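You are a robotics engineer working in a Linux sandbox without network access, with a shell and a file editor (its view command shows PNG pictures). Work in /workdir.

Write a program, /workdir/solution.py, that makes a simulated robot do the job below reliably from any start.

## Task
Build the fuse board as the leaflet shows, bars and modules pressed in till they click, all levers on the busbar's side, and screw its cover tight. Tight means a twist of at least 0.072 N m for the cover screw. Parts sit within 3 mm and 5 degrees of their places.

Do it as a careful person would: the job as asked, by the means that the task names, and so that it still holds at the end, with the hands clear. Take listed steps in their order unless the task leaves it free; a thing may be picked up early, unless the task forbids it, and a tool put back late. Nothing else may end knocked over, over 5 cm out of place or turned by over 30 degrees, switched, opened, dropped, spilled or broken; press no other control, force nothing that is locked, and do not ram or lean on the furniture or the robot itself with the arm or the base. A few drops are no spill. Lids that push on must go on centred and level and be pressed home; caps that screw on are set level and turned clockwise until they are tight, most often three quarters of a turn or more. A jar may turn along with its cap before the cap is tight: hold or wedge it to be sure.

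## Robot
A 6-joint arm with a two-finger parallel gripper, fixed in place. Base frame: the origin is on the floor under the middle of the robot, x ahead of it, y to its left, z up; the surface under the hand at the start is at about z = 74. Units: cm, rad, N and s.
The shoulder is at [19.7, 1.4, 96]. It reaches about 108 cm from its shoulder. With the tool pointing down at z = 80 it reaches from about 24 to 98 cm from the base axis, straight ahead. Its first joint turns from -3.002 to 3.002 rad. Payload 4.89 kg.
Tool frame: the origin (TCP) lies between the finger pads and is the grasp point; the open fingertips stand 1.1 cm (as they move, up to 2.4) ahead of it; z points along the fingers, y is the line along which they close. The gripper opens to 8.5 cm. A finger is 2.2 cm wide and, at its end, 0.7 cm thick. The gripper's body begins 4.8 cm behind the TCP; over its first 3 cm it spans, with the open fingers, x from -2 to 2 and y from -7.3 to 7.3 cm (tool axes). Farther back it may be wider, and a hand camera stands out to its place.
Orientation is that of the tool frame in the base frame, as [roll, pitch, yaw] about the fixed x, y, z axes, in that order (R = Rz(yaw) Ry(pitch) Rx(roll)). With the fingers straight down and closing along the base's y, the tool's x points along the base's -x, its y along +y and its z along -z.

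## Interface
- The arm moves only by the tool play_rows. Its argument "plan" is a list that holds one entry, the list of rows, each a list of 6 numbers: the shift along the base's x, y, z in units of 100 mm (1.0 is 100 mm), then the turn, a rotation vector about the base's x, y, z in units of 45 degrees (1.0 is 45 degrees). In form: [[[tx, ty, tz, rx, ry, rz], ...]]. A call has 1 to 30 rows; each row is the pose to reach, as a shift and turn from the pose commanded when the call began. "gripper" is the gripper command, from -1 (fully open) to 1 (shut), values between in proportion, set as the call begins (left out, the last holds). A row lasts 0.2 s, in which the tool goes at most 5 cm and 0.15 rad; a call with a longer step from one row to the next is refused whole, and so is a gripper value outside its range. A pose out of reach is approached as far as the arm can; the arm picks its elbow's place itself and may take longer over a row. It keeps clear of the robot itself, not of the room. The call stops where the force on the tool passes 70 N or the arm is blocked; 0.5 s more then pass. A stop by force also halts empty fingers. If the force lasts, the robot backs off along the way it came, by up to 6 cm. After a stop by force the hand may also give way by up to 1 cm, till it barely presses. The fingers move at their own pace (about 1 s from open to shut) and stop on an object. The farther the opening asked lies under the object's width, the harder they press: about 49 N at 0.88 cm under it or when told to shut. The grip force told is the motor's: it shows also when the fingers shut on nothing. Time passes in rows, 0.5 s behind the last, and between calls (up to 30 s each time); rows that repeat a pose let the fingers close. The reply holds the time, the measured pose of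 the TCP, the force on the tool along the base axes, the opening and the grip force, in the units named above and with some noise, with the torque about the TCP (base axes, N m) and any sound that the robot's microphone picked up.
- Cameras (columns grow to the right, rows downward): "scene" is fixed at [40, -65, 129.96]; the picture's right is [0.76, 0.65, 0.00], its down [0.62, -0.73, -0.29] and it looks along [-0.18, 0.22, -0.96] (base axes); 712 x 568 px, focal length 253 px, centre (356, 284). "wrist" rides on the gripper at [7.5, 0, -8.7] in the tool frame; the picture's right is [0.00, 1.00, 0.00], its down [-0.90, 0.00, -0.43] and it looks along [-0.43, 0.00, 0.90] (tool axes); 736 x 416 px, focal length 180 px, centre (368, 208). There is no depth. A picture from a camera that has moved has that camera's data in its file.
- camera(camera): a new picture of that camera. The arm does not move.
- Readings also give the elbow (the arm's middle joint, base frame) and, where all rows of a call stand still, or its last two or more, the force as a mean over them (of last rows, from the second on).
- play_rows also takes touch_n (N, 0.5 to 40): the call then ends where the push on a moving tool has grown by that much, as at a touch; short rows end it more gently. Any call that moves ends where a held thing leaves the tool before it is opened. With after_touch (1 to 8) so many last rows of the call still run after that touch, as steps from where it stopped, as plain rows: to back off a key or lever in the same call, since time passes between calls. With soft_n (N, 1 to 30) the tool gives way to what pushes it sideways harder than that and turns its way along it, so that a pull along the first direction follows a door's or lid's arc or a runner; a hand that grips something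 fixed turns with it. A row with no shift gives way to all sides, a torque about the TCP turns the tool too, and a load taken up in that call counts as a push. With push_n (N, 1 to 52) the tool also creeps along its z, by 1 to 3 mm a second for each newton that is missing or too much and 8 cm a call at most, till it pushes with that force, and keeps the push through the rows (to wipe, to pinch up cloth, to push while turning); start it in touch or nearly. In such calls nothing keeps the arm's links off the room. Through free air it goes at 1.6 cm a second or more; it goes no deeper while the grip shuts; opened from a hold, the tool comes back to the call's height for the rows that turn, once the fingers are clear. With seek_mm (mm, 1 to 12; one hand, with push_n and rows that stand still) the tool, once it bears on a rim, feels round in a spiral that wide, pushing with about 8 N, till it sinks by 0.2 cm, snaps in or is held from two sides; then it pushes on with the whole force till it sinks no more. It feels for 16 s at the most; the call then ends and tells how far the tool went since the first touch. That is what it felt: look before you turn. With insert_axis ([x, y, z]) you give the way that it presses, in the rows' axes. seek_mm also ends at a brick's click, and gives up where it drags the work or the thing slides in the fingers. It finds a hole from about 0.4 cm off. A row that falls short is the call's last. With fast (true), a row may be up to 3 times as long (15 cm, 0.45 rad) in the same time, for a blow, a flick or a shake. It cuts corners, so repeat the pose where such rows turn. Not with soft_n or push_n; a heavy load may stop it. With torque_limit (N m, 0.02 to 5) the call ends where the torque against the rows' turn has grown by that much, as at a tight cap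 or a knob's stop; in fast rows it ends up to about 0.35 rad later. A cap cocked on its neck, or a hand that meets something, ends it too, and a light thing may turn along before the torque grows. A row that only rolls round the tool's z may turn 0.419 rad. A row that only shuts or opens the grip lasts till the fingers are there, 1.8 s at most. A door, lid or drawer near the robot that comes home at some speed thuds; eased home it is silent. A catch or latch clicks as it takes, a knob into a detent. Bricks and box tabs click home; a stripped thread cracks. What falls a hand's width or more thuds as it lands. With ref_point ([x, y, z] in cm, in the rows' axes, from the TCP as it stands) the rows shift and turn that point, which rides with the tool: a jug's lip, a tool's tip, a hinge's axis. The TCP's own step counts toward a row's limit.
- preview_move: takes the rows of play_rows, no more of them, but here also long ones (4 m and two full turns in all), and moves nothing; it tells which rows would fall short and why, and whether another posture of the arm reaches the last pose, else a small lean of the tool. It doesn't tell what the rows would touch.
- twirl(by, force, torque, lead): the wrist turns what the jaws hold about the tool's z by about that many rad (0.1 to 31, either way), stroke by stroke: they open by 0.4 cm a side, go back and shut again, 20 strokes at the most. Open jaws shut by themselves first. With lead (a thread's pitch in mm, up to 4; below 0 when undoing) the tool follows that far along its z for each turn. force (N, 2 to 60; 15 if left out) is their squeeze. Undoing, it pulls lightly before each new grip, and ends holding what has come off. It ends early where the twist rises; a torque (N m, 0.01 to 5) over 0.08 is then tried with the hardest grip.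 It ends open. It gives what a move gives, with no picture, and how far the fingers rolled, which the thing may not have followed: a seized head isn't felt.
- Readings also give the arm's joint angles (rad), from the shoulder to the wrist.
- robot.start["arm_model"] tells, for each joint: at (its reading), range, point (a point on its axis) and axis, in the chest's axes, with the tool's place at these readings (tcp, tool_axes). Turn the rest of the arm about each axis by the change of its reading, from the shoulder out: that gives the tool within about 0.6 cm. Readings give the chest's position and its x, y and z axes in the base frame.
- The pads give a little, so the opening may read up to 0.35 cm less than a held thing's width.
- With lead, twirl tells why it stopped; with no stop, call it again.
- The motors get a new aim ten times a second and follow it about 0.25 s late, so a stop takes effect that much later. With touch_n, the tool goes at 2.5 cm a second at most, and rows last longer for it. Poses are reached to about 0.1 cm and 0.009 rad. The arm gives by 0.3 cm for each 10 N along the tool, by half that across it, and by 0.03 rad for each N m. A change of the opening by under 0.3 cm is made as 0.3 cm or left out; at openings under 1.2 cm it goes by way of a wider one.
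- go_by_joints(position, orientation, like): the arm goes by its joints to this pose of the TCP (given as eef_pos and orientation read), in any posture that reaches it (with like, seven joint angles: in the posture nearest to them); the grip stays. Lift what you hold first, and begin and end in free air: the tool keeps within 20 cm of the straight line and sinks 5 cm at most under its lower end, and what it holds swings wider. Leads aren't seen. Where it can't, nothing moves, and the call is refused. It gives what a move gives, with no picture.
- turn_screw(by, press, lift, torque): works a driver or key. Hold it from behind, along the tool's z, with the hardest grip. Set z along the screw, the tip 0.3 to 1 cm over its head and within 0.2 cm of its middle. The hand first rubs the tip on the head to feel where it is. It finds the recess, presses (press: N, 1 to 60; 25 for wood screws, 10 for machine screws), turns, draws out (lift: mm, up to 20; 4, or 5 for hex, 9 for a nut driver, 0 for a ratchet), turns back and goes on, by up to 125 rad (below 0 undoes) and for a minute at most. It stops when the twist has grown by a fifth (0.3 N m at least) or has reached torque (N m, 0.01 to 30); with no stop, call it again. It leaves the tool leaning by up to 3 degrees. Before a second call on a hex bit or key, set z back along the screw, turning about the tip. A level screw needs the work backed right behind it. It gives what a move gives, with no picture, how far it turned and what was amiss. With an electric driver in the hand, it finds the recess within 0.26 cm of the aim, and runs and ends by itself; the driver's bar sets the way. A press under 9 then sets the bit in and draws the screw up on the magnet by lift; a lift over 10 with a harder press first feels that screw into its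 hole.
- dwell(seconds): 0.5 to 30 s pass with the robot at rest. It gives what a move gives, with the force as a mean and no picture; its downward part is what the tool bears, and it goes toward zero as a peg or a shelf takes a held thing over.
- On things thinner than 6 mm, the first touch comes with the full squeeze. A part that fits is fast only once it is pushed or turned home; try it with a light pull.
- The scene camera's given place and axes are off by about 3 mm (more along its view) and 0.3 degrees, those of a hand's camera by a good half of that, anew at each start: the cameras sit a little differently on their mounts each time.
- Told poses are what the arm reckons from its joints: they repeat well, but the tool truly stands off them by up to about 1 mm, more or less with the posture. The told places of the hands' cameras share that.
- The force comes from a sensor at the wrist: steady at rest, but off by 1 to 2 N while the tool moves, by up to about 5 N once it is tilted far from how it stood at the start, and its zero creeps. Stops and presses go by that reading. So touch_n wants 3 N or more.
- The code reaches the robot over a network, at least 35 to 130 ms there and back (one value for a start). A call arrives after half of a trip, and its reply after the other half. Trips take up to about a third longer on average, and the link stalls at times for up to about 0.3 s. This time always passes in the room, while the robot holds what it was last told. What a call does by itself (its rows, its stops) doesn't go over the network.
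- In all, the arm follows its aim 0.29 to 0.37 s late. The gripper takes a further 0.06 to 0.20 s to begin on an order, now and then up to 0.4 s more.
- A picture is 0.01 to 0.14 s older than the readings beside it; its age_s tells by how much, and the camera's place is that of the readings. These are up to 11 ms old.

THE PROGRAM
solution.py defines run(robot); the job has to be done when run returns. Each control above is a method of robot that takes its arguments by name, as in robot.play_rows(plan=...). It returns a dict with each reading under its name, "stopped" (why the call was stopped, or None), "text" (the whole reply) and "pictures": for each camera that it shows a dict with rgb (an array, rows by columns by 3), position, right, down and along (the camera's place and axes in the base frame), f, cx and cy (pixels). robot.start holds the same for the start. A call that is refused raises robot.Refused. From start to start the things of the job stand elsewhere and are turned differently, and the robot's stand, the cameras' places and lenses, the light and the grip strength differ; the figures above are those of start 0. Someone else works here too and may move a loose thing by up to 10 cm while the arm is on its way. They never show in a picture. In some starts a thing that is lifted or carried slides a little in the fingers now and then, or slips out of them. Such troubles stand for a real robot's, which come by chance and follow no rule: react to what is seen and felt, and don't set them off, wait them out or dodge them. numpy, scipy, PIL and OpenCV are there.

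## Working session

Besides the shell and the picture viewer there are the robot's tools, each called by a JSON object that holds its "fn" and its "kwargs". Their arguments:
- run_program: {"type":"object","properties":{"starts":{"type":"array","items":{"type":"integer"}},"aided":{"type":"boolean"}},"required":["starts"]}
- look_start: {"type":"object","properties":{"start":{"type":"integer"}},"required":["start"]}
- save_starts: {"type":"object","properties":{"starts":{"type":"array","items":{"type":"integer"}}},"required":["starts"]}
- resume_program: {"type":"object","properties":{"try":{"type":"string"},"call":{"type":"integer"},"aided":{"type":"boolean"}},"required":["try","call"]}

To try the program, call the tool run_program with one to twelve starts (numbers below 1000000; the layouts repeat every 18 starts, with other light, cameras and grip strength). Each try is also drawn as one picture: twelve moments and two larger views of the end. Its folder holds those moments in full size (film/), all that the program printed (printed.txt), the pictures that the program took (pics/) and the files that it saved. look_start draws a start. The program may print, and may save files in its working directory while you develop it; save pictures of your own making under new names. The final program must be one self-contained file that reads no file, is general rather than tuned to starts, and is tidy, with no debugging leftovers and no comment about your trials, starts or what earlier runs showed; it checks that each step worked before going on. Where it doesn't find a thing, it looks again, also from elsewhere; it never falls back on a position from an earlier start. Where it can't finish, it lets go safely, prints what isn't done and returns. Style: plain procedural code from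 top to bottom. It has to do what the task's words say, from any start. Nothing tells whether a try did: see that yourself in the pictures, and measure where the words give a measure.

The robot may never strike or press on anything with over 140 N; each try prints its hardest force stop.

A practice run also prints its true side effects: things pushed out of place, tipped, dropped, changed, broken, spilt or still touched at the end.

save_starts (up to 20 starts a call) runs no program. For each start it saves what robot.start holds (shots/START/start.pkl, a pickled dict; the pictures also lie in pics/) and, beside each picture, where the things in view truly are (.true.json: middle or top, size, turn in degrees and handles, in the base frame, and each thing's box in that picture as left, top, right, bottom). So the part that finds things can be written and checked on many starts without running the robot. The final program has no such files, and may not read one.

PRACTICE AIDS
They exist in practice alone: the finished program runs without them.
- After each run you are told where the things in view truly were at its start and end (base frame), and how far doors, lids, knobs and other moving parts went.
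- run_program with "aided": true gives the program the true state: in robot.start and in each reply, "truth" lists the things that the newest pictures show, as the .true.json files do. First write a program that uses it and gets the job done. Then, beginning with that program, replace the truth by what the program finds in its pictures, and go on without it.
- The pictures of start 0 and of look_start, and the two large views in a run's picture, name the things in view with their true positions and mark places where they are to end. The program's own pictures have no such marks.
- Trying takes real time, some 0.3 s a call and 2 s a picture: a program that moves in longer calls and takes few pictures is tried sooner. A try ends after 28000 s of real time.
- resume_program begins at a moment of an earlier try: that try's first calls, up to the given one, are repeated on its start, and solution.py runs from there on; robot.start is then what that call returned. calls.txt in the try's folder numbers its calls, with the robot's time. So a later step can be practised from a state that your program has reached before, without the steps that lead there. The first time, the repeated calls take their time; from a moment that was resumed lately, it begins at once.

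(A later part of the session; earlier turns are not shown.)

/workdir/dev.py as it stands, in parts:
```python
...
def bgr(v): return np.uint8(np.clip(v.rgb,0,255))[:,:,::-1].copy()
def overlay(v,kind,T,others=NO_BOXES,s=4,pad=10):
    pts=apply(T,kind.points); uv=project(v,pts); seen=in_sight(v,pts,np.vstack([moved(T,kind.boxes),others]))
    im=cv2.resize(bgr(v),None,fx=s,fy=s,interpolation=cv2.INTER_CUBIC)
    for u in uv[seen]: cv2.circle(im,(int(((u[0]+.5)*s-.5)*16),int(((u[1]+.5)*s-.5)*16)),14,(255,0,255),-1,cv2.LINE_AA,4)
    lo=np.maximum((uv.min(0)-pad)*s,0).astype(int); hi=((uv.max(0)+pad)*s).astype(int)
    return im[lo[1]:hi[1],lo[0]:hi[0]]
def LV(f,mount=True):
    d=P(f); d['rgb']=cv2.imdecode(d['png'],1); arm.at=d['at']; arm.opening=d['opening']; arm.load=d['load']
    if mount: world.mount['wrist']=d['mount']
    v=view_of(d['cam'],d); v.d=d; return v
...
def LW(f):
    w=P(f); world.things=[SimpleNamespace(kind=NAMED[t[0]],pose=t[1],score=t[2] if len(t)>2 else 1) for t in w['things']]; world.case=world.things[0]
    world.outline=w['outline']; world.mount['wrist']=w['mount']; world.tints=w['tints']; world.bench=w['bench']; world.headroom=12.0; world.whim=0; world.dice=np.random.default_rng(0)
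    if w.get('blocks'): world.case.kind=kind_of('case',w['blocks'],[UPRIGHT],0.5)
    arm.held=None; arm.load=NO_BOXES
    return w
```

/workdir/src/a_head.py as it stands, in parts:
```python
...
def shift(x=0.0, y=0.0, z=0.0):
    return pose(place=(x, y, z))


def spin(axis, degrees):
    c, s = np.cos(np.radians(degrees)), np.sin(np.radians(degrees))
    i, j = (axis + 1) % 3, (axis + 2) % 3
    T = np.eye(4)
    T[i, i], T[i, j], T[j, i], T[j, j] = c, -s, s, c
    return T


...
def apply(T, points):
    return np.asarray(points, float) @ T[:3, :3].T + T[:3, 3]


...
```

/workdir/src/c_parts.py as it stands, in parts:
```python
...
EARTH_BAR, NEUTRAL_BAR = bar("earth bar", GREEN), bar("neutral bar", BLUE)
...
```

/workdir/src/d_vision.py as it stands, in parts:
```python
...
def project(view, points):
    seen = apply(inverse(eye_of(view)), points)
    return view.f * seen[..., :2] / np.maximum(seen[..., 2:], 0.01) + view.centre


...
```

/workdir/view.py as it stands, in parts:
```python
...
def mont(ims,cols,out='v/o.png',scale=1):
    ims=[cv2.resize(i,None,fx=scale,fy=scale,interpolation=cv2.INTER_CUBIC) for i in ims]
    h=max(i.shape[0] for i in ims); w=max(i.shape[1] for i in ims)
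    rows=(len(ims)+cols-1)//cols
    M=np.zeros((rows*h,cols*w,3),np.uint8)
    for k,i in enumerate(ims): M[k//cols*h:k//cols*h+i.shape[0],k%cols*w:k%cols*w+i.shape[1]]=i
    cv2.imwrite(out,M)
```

```bash
cd /workdir && cat src/i_screw.py src/z_run.py exp/trace.py dev.py sumlog.py mkres.py build.sh
```

```text
# ---------------------------------------------------------------- driving the screws

TIGHT = 0.072


def driver_pivot():
    """The point between the pads that the held screwdriver's axis passes through, in the tool frame."""
    return np.array([0, 0, fingertip(arm.width) - 0.9])


def hold_driver(tip, length):
    """Notes that the held screwdriver points at a place in the tool frame, and how far its tip is from the pivot."""
    back = unit(driver_pivot() - tip)
    x = unit(np.cross(arm.grip[:3, 1], back))
    hold(arm.held, pose(np.column_stack([x, np.cross(back, x), back]), driver_pivot() - length * back))


def driver_length():
    return np.linalg.norm(arm.grip[:3, 3] - driver_pivot())


def see_tip(view):
    """Corrects the screwdriver's grip from the end of its shaft, a thin dark line before the pale cover."""
    left, top = np.int32(project(view, apply(arm.at, arm.grip[:3, 3]))) - (14, 22)
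    light = cv2.resize(view.rgb[top:top + 36, left:left + 29].mean(2), None, fx=4, fy=4, interpolation=cv2.INTER_CUBIC)
    dark = 1 - light / cv2.morphologyEx(light, cv2.MORPH_CLOSE, np.ones((1, 33)))
    labels = cv2.connectedComponents(np.uint8(dark > 0.12))[1]
    shaft = dark * (labels == np.bincount(labels.ravel(), dark.ravel() * (dark > 0.12)).argmax())
    rows = np.flatnonzero(shaft.max(1) > 0.12)
    if len(rows) < 20 or rows[0] == 0:
        raise Trouble("the screwdriver's tip was not seen")
    end = np.argmax(shaft.max(1) > 0.5 * shaft[rows[0]:rows[0] + 14].max())
    column = np.average(np.arange(shaft.shape[1]), weights=shaft[end:end + 14].sum(0))
    eye = inverse(arm.at) @ eye_of(view)
    way, off = unit(rays(view, left + (column - 1.5) / 4, top + (end - 1.5) / 4) @ arm.at[:3, :3]), eye[:3, 3] - driver_pivot()
    far = np.sqrt((way @ off) ** 2 - off @ off + driver_length() ** 2) - way @ off
    hold_driver(eye[:3, 3] + far * way, driver_length())


def over_cover(x, y, height):
    """The tool pose that holds the screwdriver upright so high over a spot of the cover, turned as it is now."""
    back = (arm.aim @ arm.grip)[:3, 2]
    turn = rotation_matrix(np.cross(back, UP)) @ arm.aim[:3, :3]
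    return pose(turn, apply(world.case.pose, (x, y, COVER_TOP + height)) - turn @ arm.grip[:3, 3])


def stand_on_cover():
    """Sets the screwdriver upright on the plain half of the cover, and so finds where its tip is."""
    check_hold()
    settle(over_cover(0, 6.8, 3))
    view = look()
    see_tip(view)
    if not refit(world.case, view):
        raise Trouble("the case is no longer where it was seen")
    T = over_cover(0, 6.8, 0)
    settle(raised(T, 2.5))
    if not feel(raised(T, -2), 4, 0.15):
        raise Trouble("the screwdriver did not meet the cover")
    hold_driver(arm.grip[:3, 3], driver_length() + height_over(T))


def swivel(lean):
    """Lets the screwdriver turn between the loosened fingers, its tip on the cover, till it leans so many degrees off the tool's axis."""
    for _ in range(4):
        stand_on_cover()
        back, pivot = arm.grip[:3, 2], pose(place=driver_pivot())
        turn = np.degrees(np.arctan2(-back[0], -back[2])) - lean
        if abs(turn) < 1.2:
            break
        set_opening(arm.opening - 0.28, 3)
        glide(raised(arm.aim, -0.55), 0.3)
        start, upright = arm.aim, arm.at @ arm.grip
        play([start @ pivot @ spin(1, a) @ inverse(pivot) for a in np.linspace(0, turn, 3 + int(abs(turn) / 2))])
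        set_opening(0, 3)
        hold_driver(apply(inverse(arm.at), upright[:3, 3]), driver_length())
        glide(raised(arm.aim, 2), 0.5)
    glide(raised(arm.aim, 2), 0.5)


def drive(x):
    """Turns one screw till the twist is well over what counts as tight, with its head down on the cover."""
    hole, misses = apply(world.case.pose, (x, 0, COVER_TOP)), 0
    for _ in range(20):
        turn = tool_down((0, 0, 0), heading(arm.base - hole))[:3, :3]
        dx, dy = 1.6 * np.array(TAPS[misses % 7])
        T = pose(turn, hole + (dx, dy, 0) - turn @ arm.grip[:3, 3])
        glide(raised(arm.aim, 1.5), 0.5)
        settle(raised(T, 3))
        settle(raised(T, 1.2))
        unloaded = arm.reply["torque"][2]
        note(arm.robot.turn_screw(by=60, press=10, lift=4, torque=3 * TIGHT))
        arm.aim = arm.at
        check_hold()
        twist, height = abs(arm.reply["torque"][2] - unloaded), apply(arm.at, arm.grip[:3, 3])[2] - hole[2]
        print(f"{twist:.2f} {height:.2f}", {k: v for k, v in arm.reply.items() if k in ("turned", "stopped")}, arm.reply["text"].split("chest axes")[1][60:])
        if twist > 1.5 * TIGHT and height < 0.3:
            glide(raised(arm.aim, 3), 0.5)
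            return
    raise Trouble("a screw did not get tight")


def tighten():
    """Takes the screwdriver up, turns it in line with the tool, and drives both screws home."""
    case, driver = world.case, thing_of(DRIVER)
    locate(case)
    goals = [case.pose @ shift(0, 6.8, COVER_TOP + 3) @ spin(2, turn) for turn in range(0, 360, 15)]
    transfer = fetch(driver, goals, True)
    travel(transfer.place @ inverse(arm.grip))
    lean, azimuth = np.degrees(np.arctan2(*-arm.grip[::2, 2])), arm.aim
    for x in (SCREW_X, -SCREW_X):
        swivel(0)
        drive(x)
    glide(hover(arm.aim))
    travel(azimuth @ spin(1, lean))
    swivel(lean)
    put(arm.back.place, arm.back.release)


def put_back(home):
    driver = thing_of(DRIVER)
    transfer = fetch(driver, [home], False)
    put(transfer.place, transfer.release)
    locate(driver)
    if np.linalg.norm(middle_of(driver) - apply(home, DRIVER.middle)) > 3 or degrees_between(driver.pose, home) > 20:
        raise Trouble("the screwdriver rolled off its place")


def begin(robot):
    arm.robot, arm.heard = robot, ""
    hold(None, None)
    list_grasps()
    arm.base = np.array(robot.start["chest position"]) + 6 * np.array(robot.start["chest axes"][0])
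    note(robot.start)
    arm.aim = arm.at
    world.bench, world.headroom, world.things = 74.0, 20.0, []
    world.whim, world.dice = 0.0, np.random.default_rng(0)
    world.mount = {"wrist": np.eye(4), "scene": np.eye(4)}
    world.tints = {"wrist": [], "scene": []}
    world.views = [view_of(camera, picture) for camera, picture in robot.start["pictures"].items()]
    swing = np.degrees(-1.5 - joints_for(arm.at)[0])
    if swing > 0:
        play([swung(arm.aim, arm.base, a) for a in np.linspace(0, swing, int(swing / 3) + 2)[1:]])


def persist(job, *details):
    """Does a job, trying again in a slightly different way after each trouble."""
    for attempt in range(7):
        world.whim = 0.3 * attempt
        try:
            return job(*details)
        except Trouble as trouble:
            print(f"Trouble: {trouble}.")
            recover()
    raise Trouble("it failed too often")


def run(robot):
    begin(robot)
    jobs = [("finding the parts", survey)] + [(f"fitting the {step.kind.name}", install, step) for step in STEPS]
    for done, (_, job, *details) in enumerate(jobs):
        try:
            persist(job, *details)
        except Trouble:
            print("Not done: " + ", ".join(name for name, *_ in jobs[done:]) + ".")
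            return
    print("The fuse board is built and its cover is screwed tight.")


import pickle, time, traceback, sys
LOG = SimpleNamespace(n=0, truth=None, calls=0, file=open('log.txt','w'), t0=time.time(), depth=0)
def log(*a): print(f"{LOG.calls:4d} {'  '*LOG.depth}", *a, file=LOG.file, flush=True)
def fmt(T): return f"{T[:3,3].round(2)} yaw {heading(T[:3,0]):.1f} up {T[2,:3].round(2)}"
def state(name):
    pickle.dump(dict(things=[(t.kind.name,t.pose,getattr(t,'score',1)) for t in world.things],outline=getattr(world,'outline',None),mount=world.mount['wrist'],tints=world.tints,bench=world.bench,
        base=arm.base,calls=LOG.calls,blocks=world.case.kind.blocks if hasattr(world,'case') else None),open(name,'wb'))
def look(camera="wrist"):
    r = arm.robot.camera(camera=camera); p = r["pictures"][camera]; LOG.n += 1; LOG.calls += 1; LOG.truth = r.get('truth')
    d = {k: v for k, v in p.items() if k != 'rgb'}
    d.update(png=cv2.imencode('.png', p['rgb'])[1], cam=camera, at=arm.at, opening=arm.opening, load=arm.load, mount=world.mount['wrist'], truth=r.get('truth'),
             tints=world.tints, things=[(t.kind.name, t.pose) for t in world.things], held=arm.held and (arm.held.kind.name, arm.grip))
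    pickle.dump(d, open(f'view_{LOG.n:03d}.pkl', 'wb'))
    world.view = view_of(camera, p)
    return world.view
def err(kind,T):
    if not LOG.truth: return ''
    c=apply(T,kind.middle if kind.name!='case' else CASE.middle); m=[q for q in LOG.truth if kind.name in q['name'] and (kind.name!='cover' or 'screw' not in q['name'])]
    if not m: return ''
    q=min(m,key=lambda q:np.linalg.norm(c-q['centre'])); return f"err {(c-q['centre']).round(2)} tyaw {q.get('yaw')} tilt {q.get('tilt')}"
_note=note
def note(reply):
    LOG.calls+=1; _note(reply)
    extra=[l for l in reply['text'].split('\n') if l.startswith('heard')]
    if getattr(LOG,'verbose',0) or extra or (reply.get('stopped') and 'as was asked' not in reply['stopped']) or 'out of reach' in reply['text']: log('   .',arm.at[:3,3].round(2),'F',arm.force,'w',arm.opening,reply.get('stopped'),extra)
def traced(name,show):
    f=globals()[name]
    def g(*a,**k):
        LOG.depth+=1
        try: r=f(*a,**k)
        except Trouble as e: LOG.depth-=1; log(name,'TROUBLE',e); raise
        LOG.depth-=1; s=show(r,*a,**k)
        if s: log(name,s)
        return r
    globals()[name]=g
_find=find
def find(kind,*a):
    r=_find(kind,*a); log('find',kind.name,[(round(float(s),2),T[:2,3].round(1).tolist()) for s,T in r]); return r
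_fit=fit
def fit(*a,**k):
    r=_fit(*a,**k); LOG.share=round(float(r[1]),2); LOG.shares=getattr(LOG,'shares',[])[-30:]+[LOG.share]; return r
traced('confirm',lambda r,t,T: f"{t.kind.name} {r} view {LOG.n} {fmt(t.pose)} {err(t.kind,t.pose)}")
_refit=refit
def refit(t,v,*a):
    T=t.pose; r=_refit(t,v,*a); log('refit',t.kind.name,r,LOG.share,'view',LOG.n,'moved',(t.pose-T)[:2,3].round(2),round(degrees_between(t.pose,T),1),err(t.kind,t.pose)); return r
_check_grip=check_grip
def check_grip(v):
    g=arm.grip; _check_grip(v); log('grip',LOG.shares[-2:],'view',LOG.n,'changed',(apply(arm.grip,arm.held.kind.middle)-apply(g,arm.held.kind.middle)).round(2),round(degrees_between(arm.grip,g),1),err(arm.held.kind,arm.at@arm.grip))
_check_around=check_around
def check_around(p):
    LOG.shares=[]; r=_check_around(p); log('neighbours',LOG.shares[:14],r); return r
def tfmt(r): return r and f"last {r.last} w {r.grasp.width} back {(-r.grasp.pose[:3,2]).round(2)} open {r.opening:.1f}/{r.release:.1f} to {fmt(r.place)} q {joints_for(r.place@r.grasp.pose).round(1)}"
traced('plan',lambda r,t,*a,**k: f"{t.kind.name} {tfmt(r)}")
traced('pick',lambda r,t,g,o: f"{t.kind.name} w {arm.opening} grip {arm.reply['grip_force']}")
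traced('put',lambda r,*a,**k: "done")
_feel=feel
def feel(T,*a):
    r=_feel(T,*a)
    if r and sys._getframe(1).f_code.co_name!='tap': log('  touch',round(height_over(T),2),'over aim; z',round(arm.at[2,3]-world.bench,2),'F',arm.force)
    return r
traced('seat',lambda r,s,T: f"{s.kind.name} h {height_over(T):.2f} off {(world.case.pose[:3,:2].T@(arm.at-T)[:3,3]).round(2)}")
traced('press',lambda r,*a: f"{r} z {arm.at[2,3]-world.bench:.2f}")
traced('tap',lambda r,T,*a: f"{r:.2f} at {apply(inverse(world.case.pose),apply(arm.at@arm.grip,(0,0,0))).round(2)} F {arm.force}")
traced('recover',lambda r: "done")
def after(r,*a):
    state(f'state_{LOG.calls-1:04d}.pkl'); return f"DONE {a[0].kind.name if a and hasattr(a[0],'kind') else ''} t {arm.reply['t']:.0f} real {time.time()-LOG.t0:.0f} cpu {time.process_time():.0f}"
traced('install',after); traced('survey',after)

_persist=persist
def persist(job,*d):
    n=[0]
    def job2(*d):
        n[0]+=1
        if n[0]>3 or time.time()-LOG.t0>5400: raise SystemError('gave up (debug)')
        return job(*d)
    return _persist(job2,*d)
import glob,pickle,sys,time
import numpy as np
src=''.join(open(f).read() for f in sorted(glob.glob('/workdir/src/*.py')))
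exec(compile(src,'solution','exec'),globals())
from view import mont
arm.base=np.array([6,0,96.]); world.bench=74.0; arm.load=NO_BOXES; arm.held=None
RUNS={int(d.split('start')[1])%18:d for d in sorted(glob.glob('/workdir/runs/02[12]_start*')) if len(glob.glob(d+'/snap_c*'))}
KIND={'fuse board case':CASE,'fuse board cover':COVER,'busbar':BUSBAR,'cable entry':ENTRY,'blanking module':BLANK,'earth bar':EARTH_BAR,'neutral bar':NEUTRAL_BAR,'main switch':MAIN_SWITCH,'earth leakage switch':LEAKAGE_SWITCH,'orange lever breaker':ORANGE_BREAKER,'blue lever breaker':BLUE_BREAKER,'green lever breaker':GREEN_BREAKER}
def P(f): return pickle.load(open(f,'rb'))
def V(f,cam='wrist'):
    d=P(f) if isinstance(f,str) else f
    arm.at=pose(Rotation.from_euler('xyz',d['orientation']).as_matrix(),d['eef_pos']); arm.opening=d.get('opening',d.get('gripper_width',8.5))
    return view_of(cam,d['pictures'][cam] if 'pictures' in d else d)
def reset():
    world.mount={'wrist':np.eye(4),'scene':np.eye(4)}; world.tints={'wrist':[],'scene':[]}; world.bench=74.0
reset()
PAL=np.array([(60,110,150),(0,140,255),(0,0,255),(0,255,255),(0,255,0),(255,80,0),(255,255,255),(120,0,120),(0,0,0),(0,150,150),(0,0,0),(0,0,0)],np.float32)
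def show(v):
    S=np.stack(v.shades,-1).astype(np.float32)/255
    return np.uint8(np.clip(S@PAL,0,255)*(0.4+0.6*(v.weight>0))[...,None])
def bgr(v): return np.uint8(np.clip(v.rgb,0,255))[:,:,::-1].copy()
def overlay(v,kind,T,others=NO_BOXES,s=4,pad=10):
    pts=apply(T,kind.points); uv=project(v,pts); seen=in_sight(v,pts,np.vstack([moved(T,kind.boxes),others]))
    im=cv2.resize(bgr(v),None,fx=s,fy=s,interpolation=cv2.INTER_CUBIC)
    for u in uv[seen]: cv2.circle(im,(int(((u[0]+.5)*s-.5)*16),int(((u[1]+.5)*s-.5)*16)),14,(255,0,255),-1,cv2.LINE_AA,4)
    lo=np.maximum((uv.min(0)-pad)*s,0).astype(int); hi=((uv.max(0)+pad)*s).astype(int)
    return im[lo[1]:hi[1],lo[0]:hi[0]]
def LV(f,mount=True):
    d=P(f); d['rgb']=cv2.imdecode(d['png'],1); arm.at=d['at']; arm.opening=d['opening']; arm.load=d['load']
    if mount: world.mount['wrist']=d['mount']
    v=view_of(d['cam'],d); v.d=d; return v
def LS(dr):
    s=P(dr+'/start.pkl'); arm.base=np.array(s['chest position'])+6*np.array(s['chest axes'][0]); arm.load=NO_BOXES
    return s,[V(s,c) for c in s['pictures']]
NAMED={k.name:k for k,_ in STOCK}
def LW(f):
    w=P(f); world.things=[SimpleNamespace(kind=NAMED[t[0]],pose=t[1],score=t[2] if len(t)>2 else 1) for t in w['things']]; world.case=world.things[0]
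    world.outline=w['outline']; world.mount['wrist']=w['mount']; world.tints=w['tints']; world.bench=w['bench']; world.headroom=12.0; world.whim=0; world.dice=np.random.default_rng(0)
    if w.get('blocks'): world.case.kind=kind_of('case',w['blocks'],[UPRIGHT],0.5)
    arm.held=None; arm.load=NO_BOXES
    return w
import sys,re,glob
for d in sys.argv[1:]:
    L=open(d+'/log.txt').read().split('\n'); out=[]; taps=0; picks=0
    for l in L:
        if re.search(r'\d\s+tap ',l): taps+=1
        if re.search(r'\d\s+pick \w.* w ',l): picks+=1
        if 'TROUBLE' in l and not re.search(r'\d\s+(install|survey|tighten|put_back) TROUBLE',l): continue
        if 'TROUBLE' in l: out.append('\n   !!'+re.sub(r'\s+',' ',l)[:90]+'\n  ')
        m=re.search(r'(\d+)\s+\w+ DONE (.*?) ?t \d+ real (\d+)',l)
        if m: out.append(f"{''.join(w[:2] for w in m.group(2).split())}@{m.group(1)}:{picks}p{taps}t"); taps=picks=0; real=m.group(3)
    print(d,' '.join(out),'real',real if out else '')
    print('  >',open(d+'/printed.txt').read().strip().split('\n')[-1][:150])
import sys,pickle,base64,zlib
w=pickle.load(open(sys.argv[1],'rb'))
if len(sys.argv)>2:
    v=pickle.load(open(sys.argv[2],'rb')); w['things']=[(n,p,1) for n,p in v['things']]; w['held']=v['held']; w['mount']=v['mount']
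blob=base64.b64encode(zlib.compress(pickle.dumps(w))).decode()
open('exp/res.py','w').write(f'''

import base64,zlib
def restore(robot):
    w=pickle.loads(zlib.decompress(base64.b64decode("{blob}")))
    arm.robot, arm.heard = robot, ""
    hold(None, None); list_grasps(); arm.base=w['base']; note(robot.start); arm.aim=arm.at; LOG.calls=w['calls']
    named={{k.name:k for k,_ in STOCK}}
    world.things=[SimpleNamespace(kind=named[t[0]],pose=t[1],score=t[2]) for t in w['things']]; world.case=world.things[0]
    world.outline=w['outline']; world.mount={{'wrist':w['mount'],'scene':np.eye(4)}}; world.tints=w['tints']; world.bench=w['bench']; world.headroom=12.0
    world.whim=0; world.dice=np.random.default_rng(0); world.views=[]
    for k,v in w.get('more',{{}}).items(): setattr(world,k,v)
    world.case.kind=kind_of('case',w['blocks'],[UPRIGHT],0.5)
    if w.get('held'):
        hold(thing_of(named[w['held'][0]]),w['held'][1]); arm.width=arm.opening
    return w
''')
#!/bin/bash
# usage: build.sh [extra files]
cd /workdir; cat src/*.py "$@" > solution.py
```

```bash
cd /workdir && grep -n "" runs/033_start58/log.txt | sed -n '1,400p' | cut -c1-190 | awk -F: '{ $1=""; print }' | sed -n '22,125p'
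```

```text
   44    confirm screw True view 19 [ 63.16 -10.43  74.42] yaw 89.3 up [-0.99  0.    0.17] 
   44  survey DONE  t 128 real 112 cpu 34
   46      find busbar [(0.84, [34.2, -49.9])]
   46    confirm busbar True view 20 [ 34.19 -49.9   74.6 ] yaw -159.2 up [0. 1. 0.] err [-0.07  0.01  0.  ] tyaw -159.0 tilt 90
   46    neighbours [0.81, 0.9, 0.79, 0.86, 0.83, 0.79, 0.83, 0.69] True
   46    plan busbar last False w 2.6 back [-0.71  0.71  0.  ] open 4.2/4.2 to [ 40.14 -45.36  81.5 ] yaw -150.0 up [-1.  0.  0.] q [-1.2  0.9  1.2  1.2  1.6 -0.1]
   49      refit busbar True 0.92 view 21 moved [0.13 0.02] 0.2 err [0.05 0.03 0.  ] tyaw -159.0 tilt 90
   56    pick busbar w 2.6 grip 52.6
   58      grip [0.74, 0.81] view 22 changed [ 0.01 -0.11  0.  ] 0.0 err [-0.07 -0.05  0.03] tyaw 68.0 tilt 90
   61        touch 0.67 over aim; z 8.61 F [ 0.3 -1.5  1.5]
   66    put done
   68      find busbar [(0.79, [40.2, -45.3])]
   68    confirm busbar True view 23 [ 40.16 -45.33  81.5 ] yaw -148.9 up [-1.  0.  0.] err [-0.05 -0.1   0.  ] tyaw 30.0 tilt 90
   68    neighbours [0.78, 0.82, 0.87, 0.77, 0.77, 0.85] True
   68    plan busbar last True w 1.2 back [0. 0. 1.] open 2.8/2.1 to [ 61.91 -32.41  77.25] yaw 45.6 up [0. 0. 1.] q [-0.7  0.6  1.7  2.3  1.6 -1.5]
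   72      refit busbar True 0.72 view 24 moved [-0.05 -0.01] 0.5 err [-0.1  -0.12  0.  ] tyaw 30.0 tilt 90
   80    pick busbar w 1.21 grip 53.0
   83    grip [0.45, 0.54] view 25 changed [ 0.11 -0.11 -0.  ] 0.0 err [ 0.01 -0.14  0.14] tyaw 45.0 tilt 2
   83    refit case True 0.81 view 25 moved [-0.01 -0.08] 0.0 err [-0.04 -0.09  0.  ] tyaw -134.0 tilt 0
   87      tap 0.56 at [-1.79 -6.14  3.81] F [ 0.  -0.3  0.1]
   90      tap 0.55 at [-1.72 -6.63  3.8 ] F [ 0.7 -0.7  0.6]
   93      tap 0.56 at [-1.85 -6.68  3.81] F [ 0.  -0.6  0.4]
   96      tap 0.30 at [-1.79 -6.41  3.55] F [0.7 0.3 0.7]
  104           . [ 62.03 -32.48  80.55] F [-4.88  1.57 24.72] w 1.21 None ['heard  snap']
  105      press True z 6.55
  105    seat busbar h 0.08 off [0.02 0.19]
  109  install DONE busbar t 262 real 190 cpu 37
  111      find neutral bar [(0.66, [56.7, -76.8])]
  111    confirm neutral bar True view 26 [ 56.68 -76.76  74.6 ] yaw -55.2 up [0. 1. 0.] err [-0.02 -0.06  0.  ] tyaw -55.0 tilt 90
  111    neighbours [0.8, 0.69, 0.73, 0.66] True
  111    plan neutral bar last False w 2.4 back [-0.26  0.97  0.  ] open 4.0/4.0 to [ 72.19 -13.33  74.6 ] yaw -105.0 up [0. 1. 0.] q [-0.3  0.7  1.6  2.4  1.8  1.5]
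  114      refit neutral bar True 0.81 view 27 moved [-0.1  -0.01] 0.0 err [-0.13 -0.07  0.  ] tyaw -55.0 tilt 90
  121    pick neutral bar w 2.48 grip 52.5
  124      grip [0.6, 0.62] view 28 changed [-0.04 -0.1   0.  ] 0.0 err [-0.12 -0.01  0.02] tyaw -105.0 tilt 90
  127        touch 0.63 over aim; z 2.82 F [ 0.3 -0.1  0.6]
  132    put done
  134      find neutral bar [(0.85, [72.2, -13.4])]
  134    confirm neutral bar True view 29 [ 72.24 -13.4   74.6 ] yaw -105.4 up [0. 1. 0.] err [-0.13 -0.07  0.  ] tyaw -105.0 tilt 90
  134    neighbours [0.54, 0.82] True
  134    plan neutral bar last False w 8.0 back [0.   0.71 0.71] open 8.5/8.5 to [ 71.01 -13.01  74.  ] yaw -60.0 up [0. 0. 1.] q [-0.2  1.1  1.   1.4  2.1 -0.6]
  137      refit neutral bar True 0.82 view 30 moved [-0.02  0.01] 0.2 err [-0.15 -0.06  0.  ] tyaw -105.0 tilt 90
  144    pick neutral bar w 8.0 grip 51.4
  146      grip [0.75, 0.65] view 31 changed [ 0.09 -0.11  0.  ] 0.0 err [ 0.04 -0.09  0.16] tyaw -60.0 tilt 0
  149        touch 0.84 over aim; z 2.0 F [ 0.6 -0.5  1.2]
  154    put done
  156      find neutral bar [(0.48, [71.0, -12.9])]
  156    confirm neutral bar True view 32 [ 70.95 -12.92  74.  ] yaw 119.5 up [0. 0. 1.] err [-0.05 -0.02  0.02] tyaw -60.0 tilt 0
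  156    neighbours [0.55, 0.63] True
  156    plan neutral bar last True w 0.9 back [0. 0. 1.] open 2.5/2.5 to [ 66.16 -47.01  77.25] yaw 45.6 up [0. 0. 1.] q [-0.8  0.8  1.3  2.1  1.6  1.5]
  159      refit neutral bar True 0.46 view 33 moved [ 0.21 -0.49] 1.4 err [ 0.17 -0.5   0.02] tyaw -60.0 tilt 0
  166    pick neutral bar w 0.87 grip 52.3
  168    grip [0.48, 0.59] view 34 changed [-0.06 -0.03 -0.  ] 0.0 err [-0.38 -0.39  0.01] tyaw -134.0 tilt 0
  168    refit case True 0.66 view 34 moved [0.05 0.16] 0.0 err [ 0.02 -0.03  0.  ] tyaw -134.0 tilt 0
  172      tap 0.47 at [5.62 7.03 3.72] F [ 0.2 -0.8  0.8]
  175      tap 0.40 at [5.63 6.59 3.65] F [ 0.  -0.7  0.2]
  178      tap 0.41 at [5.54 6.49 3.66] F [ 0.2 -1.   0.2]
  181      tap 0.42 at [5.52 6.69 3.67] F [ 0.  -0.6  0.5]
  184      tap 0.41 at [5.67 6.48 3.66] F [0.5 0.5 0.3]
  187      tap 0.41 at [5.61 6.7  3.66] F [-0.1 -0.1  0.5]
  190      tap 0.41 at [5.49 6.66 3.66] F [ 0.8 -0.1  0.9]
  193      tap 0.40 at [5.72 6.66 3.65] F [0.1 0.1 0.3]
  196      tap 0.41 at [5.64 6.4  3.66] F [ 0.  -0.6  0.4]
  199      tap 0.41 at [5.57 6.81 3.66] F [ 0.  -0.1  0.7]
  202      tap 0.41 at [5.45 6.47 3.66] F [ 0.2 -0.5 -0.1]
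  205      tap 0.42 at [5.43 6.73 3.67] F [0.4 0.  1.1]
  208      tap 0.39 at [5.77 6.52 3.64] F [ 0.1 -0.2  0.6]
  211      tap 0.41 at [5.73 6.76 3.66] F [-0.3  0.   0.7]
  214      tap 0.38 at [5.43 6.41 3.63] F [ 0.  -0.5  1.1]
  217      tap 0.41 at [5.47 6.82 3.66] F [-0.2  0.   0.3]
  220      tap 0.41 at [5.72 6.4  3.66] F [ 0.6 -0.3  0.3]
  223      tap 0.39 at [5.76 6.83 3.64] F [-0.4 -0.1  0.4]
  226      tap 0.40 at [5.39 6.63 3.65] F [ 0.8 -0.6  0.8]
  229      tap 0.39 at [5.83 6.62 3.64] F [0.5 0.2 0.8]
  232      tap 0.49 at [5.48 6.26 3.74] F [0.3 0.3 0.8]
  235      tap 0.49 at [5.52 6.92 3.74] F [ 0.  -0.2  0.7]
  238      tap 0.48 at [5.64 6.28 3.73] F [ 0.7 -0.7  0.6]
  241      tap 0.49 at [5.64 6.9  3.74] F [ 0.2 -0.2  0.8]
  244      tap 0.42 at [5.34 6.41 3.67] F [ 0.2 -0.5  0.7]
  247      tap 0.43 at [5.39 6.8  3.68] F [0.1 0.6 0.8]
  250      tap 0.40 at [5.87 6.41 3.65] F [ 0.9 -0.7  0.2]
  253      tap 0.41 at [5.93 6.82 3.66] F [0.2 0.  0.8]
  256      tap 0.43 at [5.3  6.48 3.68] F [0.2 0.  0.6]
  259      tap 0.43 at [5.29 6.73 3.68] F [0.1 0.2 0.5]
  262      tap 0.42 at [5.87 6.48 3.67] F [-0.2  0.3  0.9]
  265      tap 0.35 at [6.   6.68 3.6 ] F [-0.3 -0.7  0.6]
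  266    seat TROUBLE the neutral bar did not go into its place
  266  install TROUBLE the neutral bar did not go into its place
  269      grip [0.59, 0.52] view 35 changed [ 0.01 -0.03  0.  ] 0.0 err [ 0.2  -0.55  0.04] tyaw -62.0 tilt 0
  272        touch 0.61 over aim; z 4.01 F [-0.2 -0.2  1. ]
  277    put done
  278  recover done
  280      find case [(0.61, [65.4, -38.3])]
  280    confirm case True view 36 [ 65.37 -38.28  74.  ] yaw -134.3 up [0. 0. 1.] err [-0.03 -0.08  0.  ] tyaw -134.0 tilt 0
  282      find neutral bar [(0.43, [70.9, -12.9])]
  282    confirm neutral bar True view 37 [ 70.89 -12.86  74.  ] yaw -62.4 up [0. 0. 1.] err [-0.01 -0.06  0.02] tyaw -62.0 tilt 0
  282    neighbours [0.54, 0.61] True
  282    plan neutral bar last True w 0.9 back [0. 0. 1.] open 2.5/2.5 to [ 66.18 -46.89  77.25] yaw -134.3 up [0. 0. 1.] q [-0.8  0.8  1.3  2.1  1.6  1.5]
  285      refit neutral bar True 0.5 view 38 moved [ 0.2  -0.52] 2.2 err [ 0.19 -0.58  0.02] tyaw -62.0 tilt 0
  292    pick neutral bar w 0.87 grip 52.8
  294    grip [0.56, 0.56] view 39 changed [-0.05 -0.03 -0.  ] 0.0 err [-0.43 -0.4   0.  ] tyaw -134.0 tilt 0
  294    refit case True 0.64 view 39 moved [0.03 0.05] 0.1 err [ 0.   -0.03  0.  ] tyaw -134.0 tilt 0
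  298      tap 0.47 at [5.64 7.03 3.72] F [0.3 0.3 0.8]
  301      tap 0.44 at [5.56 6.58 3.69] F [0.4 0.6 0.5]
  304      tap 0.43 at [5.51 6.52 3.68] F [-0.2 -0.3  0.5]
```

```bash
cd /workdir && cat > t16.py <<'E'
from dev import *
d='runs/033_start58/'
LW(d+'state_0108.pkl')
ims=[]
for n in (32,33,34):
    v=LV(d+f'view_{n:03d}.pkl')
    q=[q for q in v.d['truth'] if 'neutral' in q['name']][0]
    print(q)
    T=shift(*q['centre'])@spin(2,q['yaw'])@shift(z=-NEUTRAL_BAR.middle[2])
    ims.append(overlay(v,NEUTRAL_BAR,T,s=8)); 
    pts=project(v,apply(T,NEUTRAL_BAR.points)); lo=np.int32(pts.min(0)-10); hi=np.int32(pts.max(0)+10)
    ims.append(cv2.resize(bgr(v)[lo[1]:hi[1],lo[0]:hi[0]],None,fx=8,fy=8,interpolation=cv2.INTER_CUBIC))
mont(ims)
E
python t16.py; sed -n 1,30p view.py
```

```text
{'name': 'neutral bar', 'centre': [71.0, -12.9, 75.2], 'size': [8.0, 1.2, 2.5], 'yaw': -60.0, 'tilt': 0, 'foot_top_z': [74.0, 76.5]}
{'name': 'neutral bar', 'centre': [71.0, -12.9, 75.2], 'size': [8.0, 1.2, 2.5], 'yaw': -60.0, 'tilt': 0, 'foot_top_z': [74.0, 76.5]}
{'name': 'neutral bar', 'centre': [66.5, -46.7, 87.2], 'size': [8.0, 1.2, 2.5], 'yaw': -134.0, 'tilt': 0, 'foot_top_z': [85.9, 88.5]}
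import sys,pickle,cv2,numpy as np
def load(f):
    if f.endswith('.pkl'): return pickle.load(open(f,'rb'))['rgb'][:,:,::-1]
    return cv2.imread(f)
def mont(ims,cols,out='v/o.png',scale=1):
    ims=[cv2.resize(i,None,fx=scale,fy=scale,interpolation=cv2.INTER_CUBIC) for i in ims]
    h=max(i.shape[0] for i in ims); w=max(i.shape[1] for i in ims)
    rows=(len(ims)+cols-1)//cols
    M=np.zeros((rows*h,cols*w,3),np.uint8)
    for k,i in enumerate(ims): M[k//cols*h:k//cols*h+i.shape[0],k%cols*w:k%cols*w+i.shape[1]]=i
    cv2.imwrite(out,M)Traceback (most recent call last):
  File "/workdir/t16.py", line 13, in <module>
    mont(ims)
    ~~~~^^^^^
TypeError: mont() missing 1 required positional argument: 'cols'
```

```bash
cd /workdir && sed -i 's/mont(ims)/mont(ims,2)/' t16.py && python t16.py >/dev/null; python -c "
import cv2; print(cv2.imread('/workdir/v/o.png').shape)"
```

```text
(3048, 1456, 3)
```

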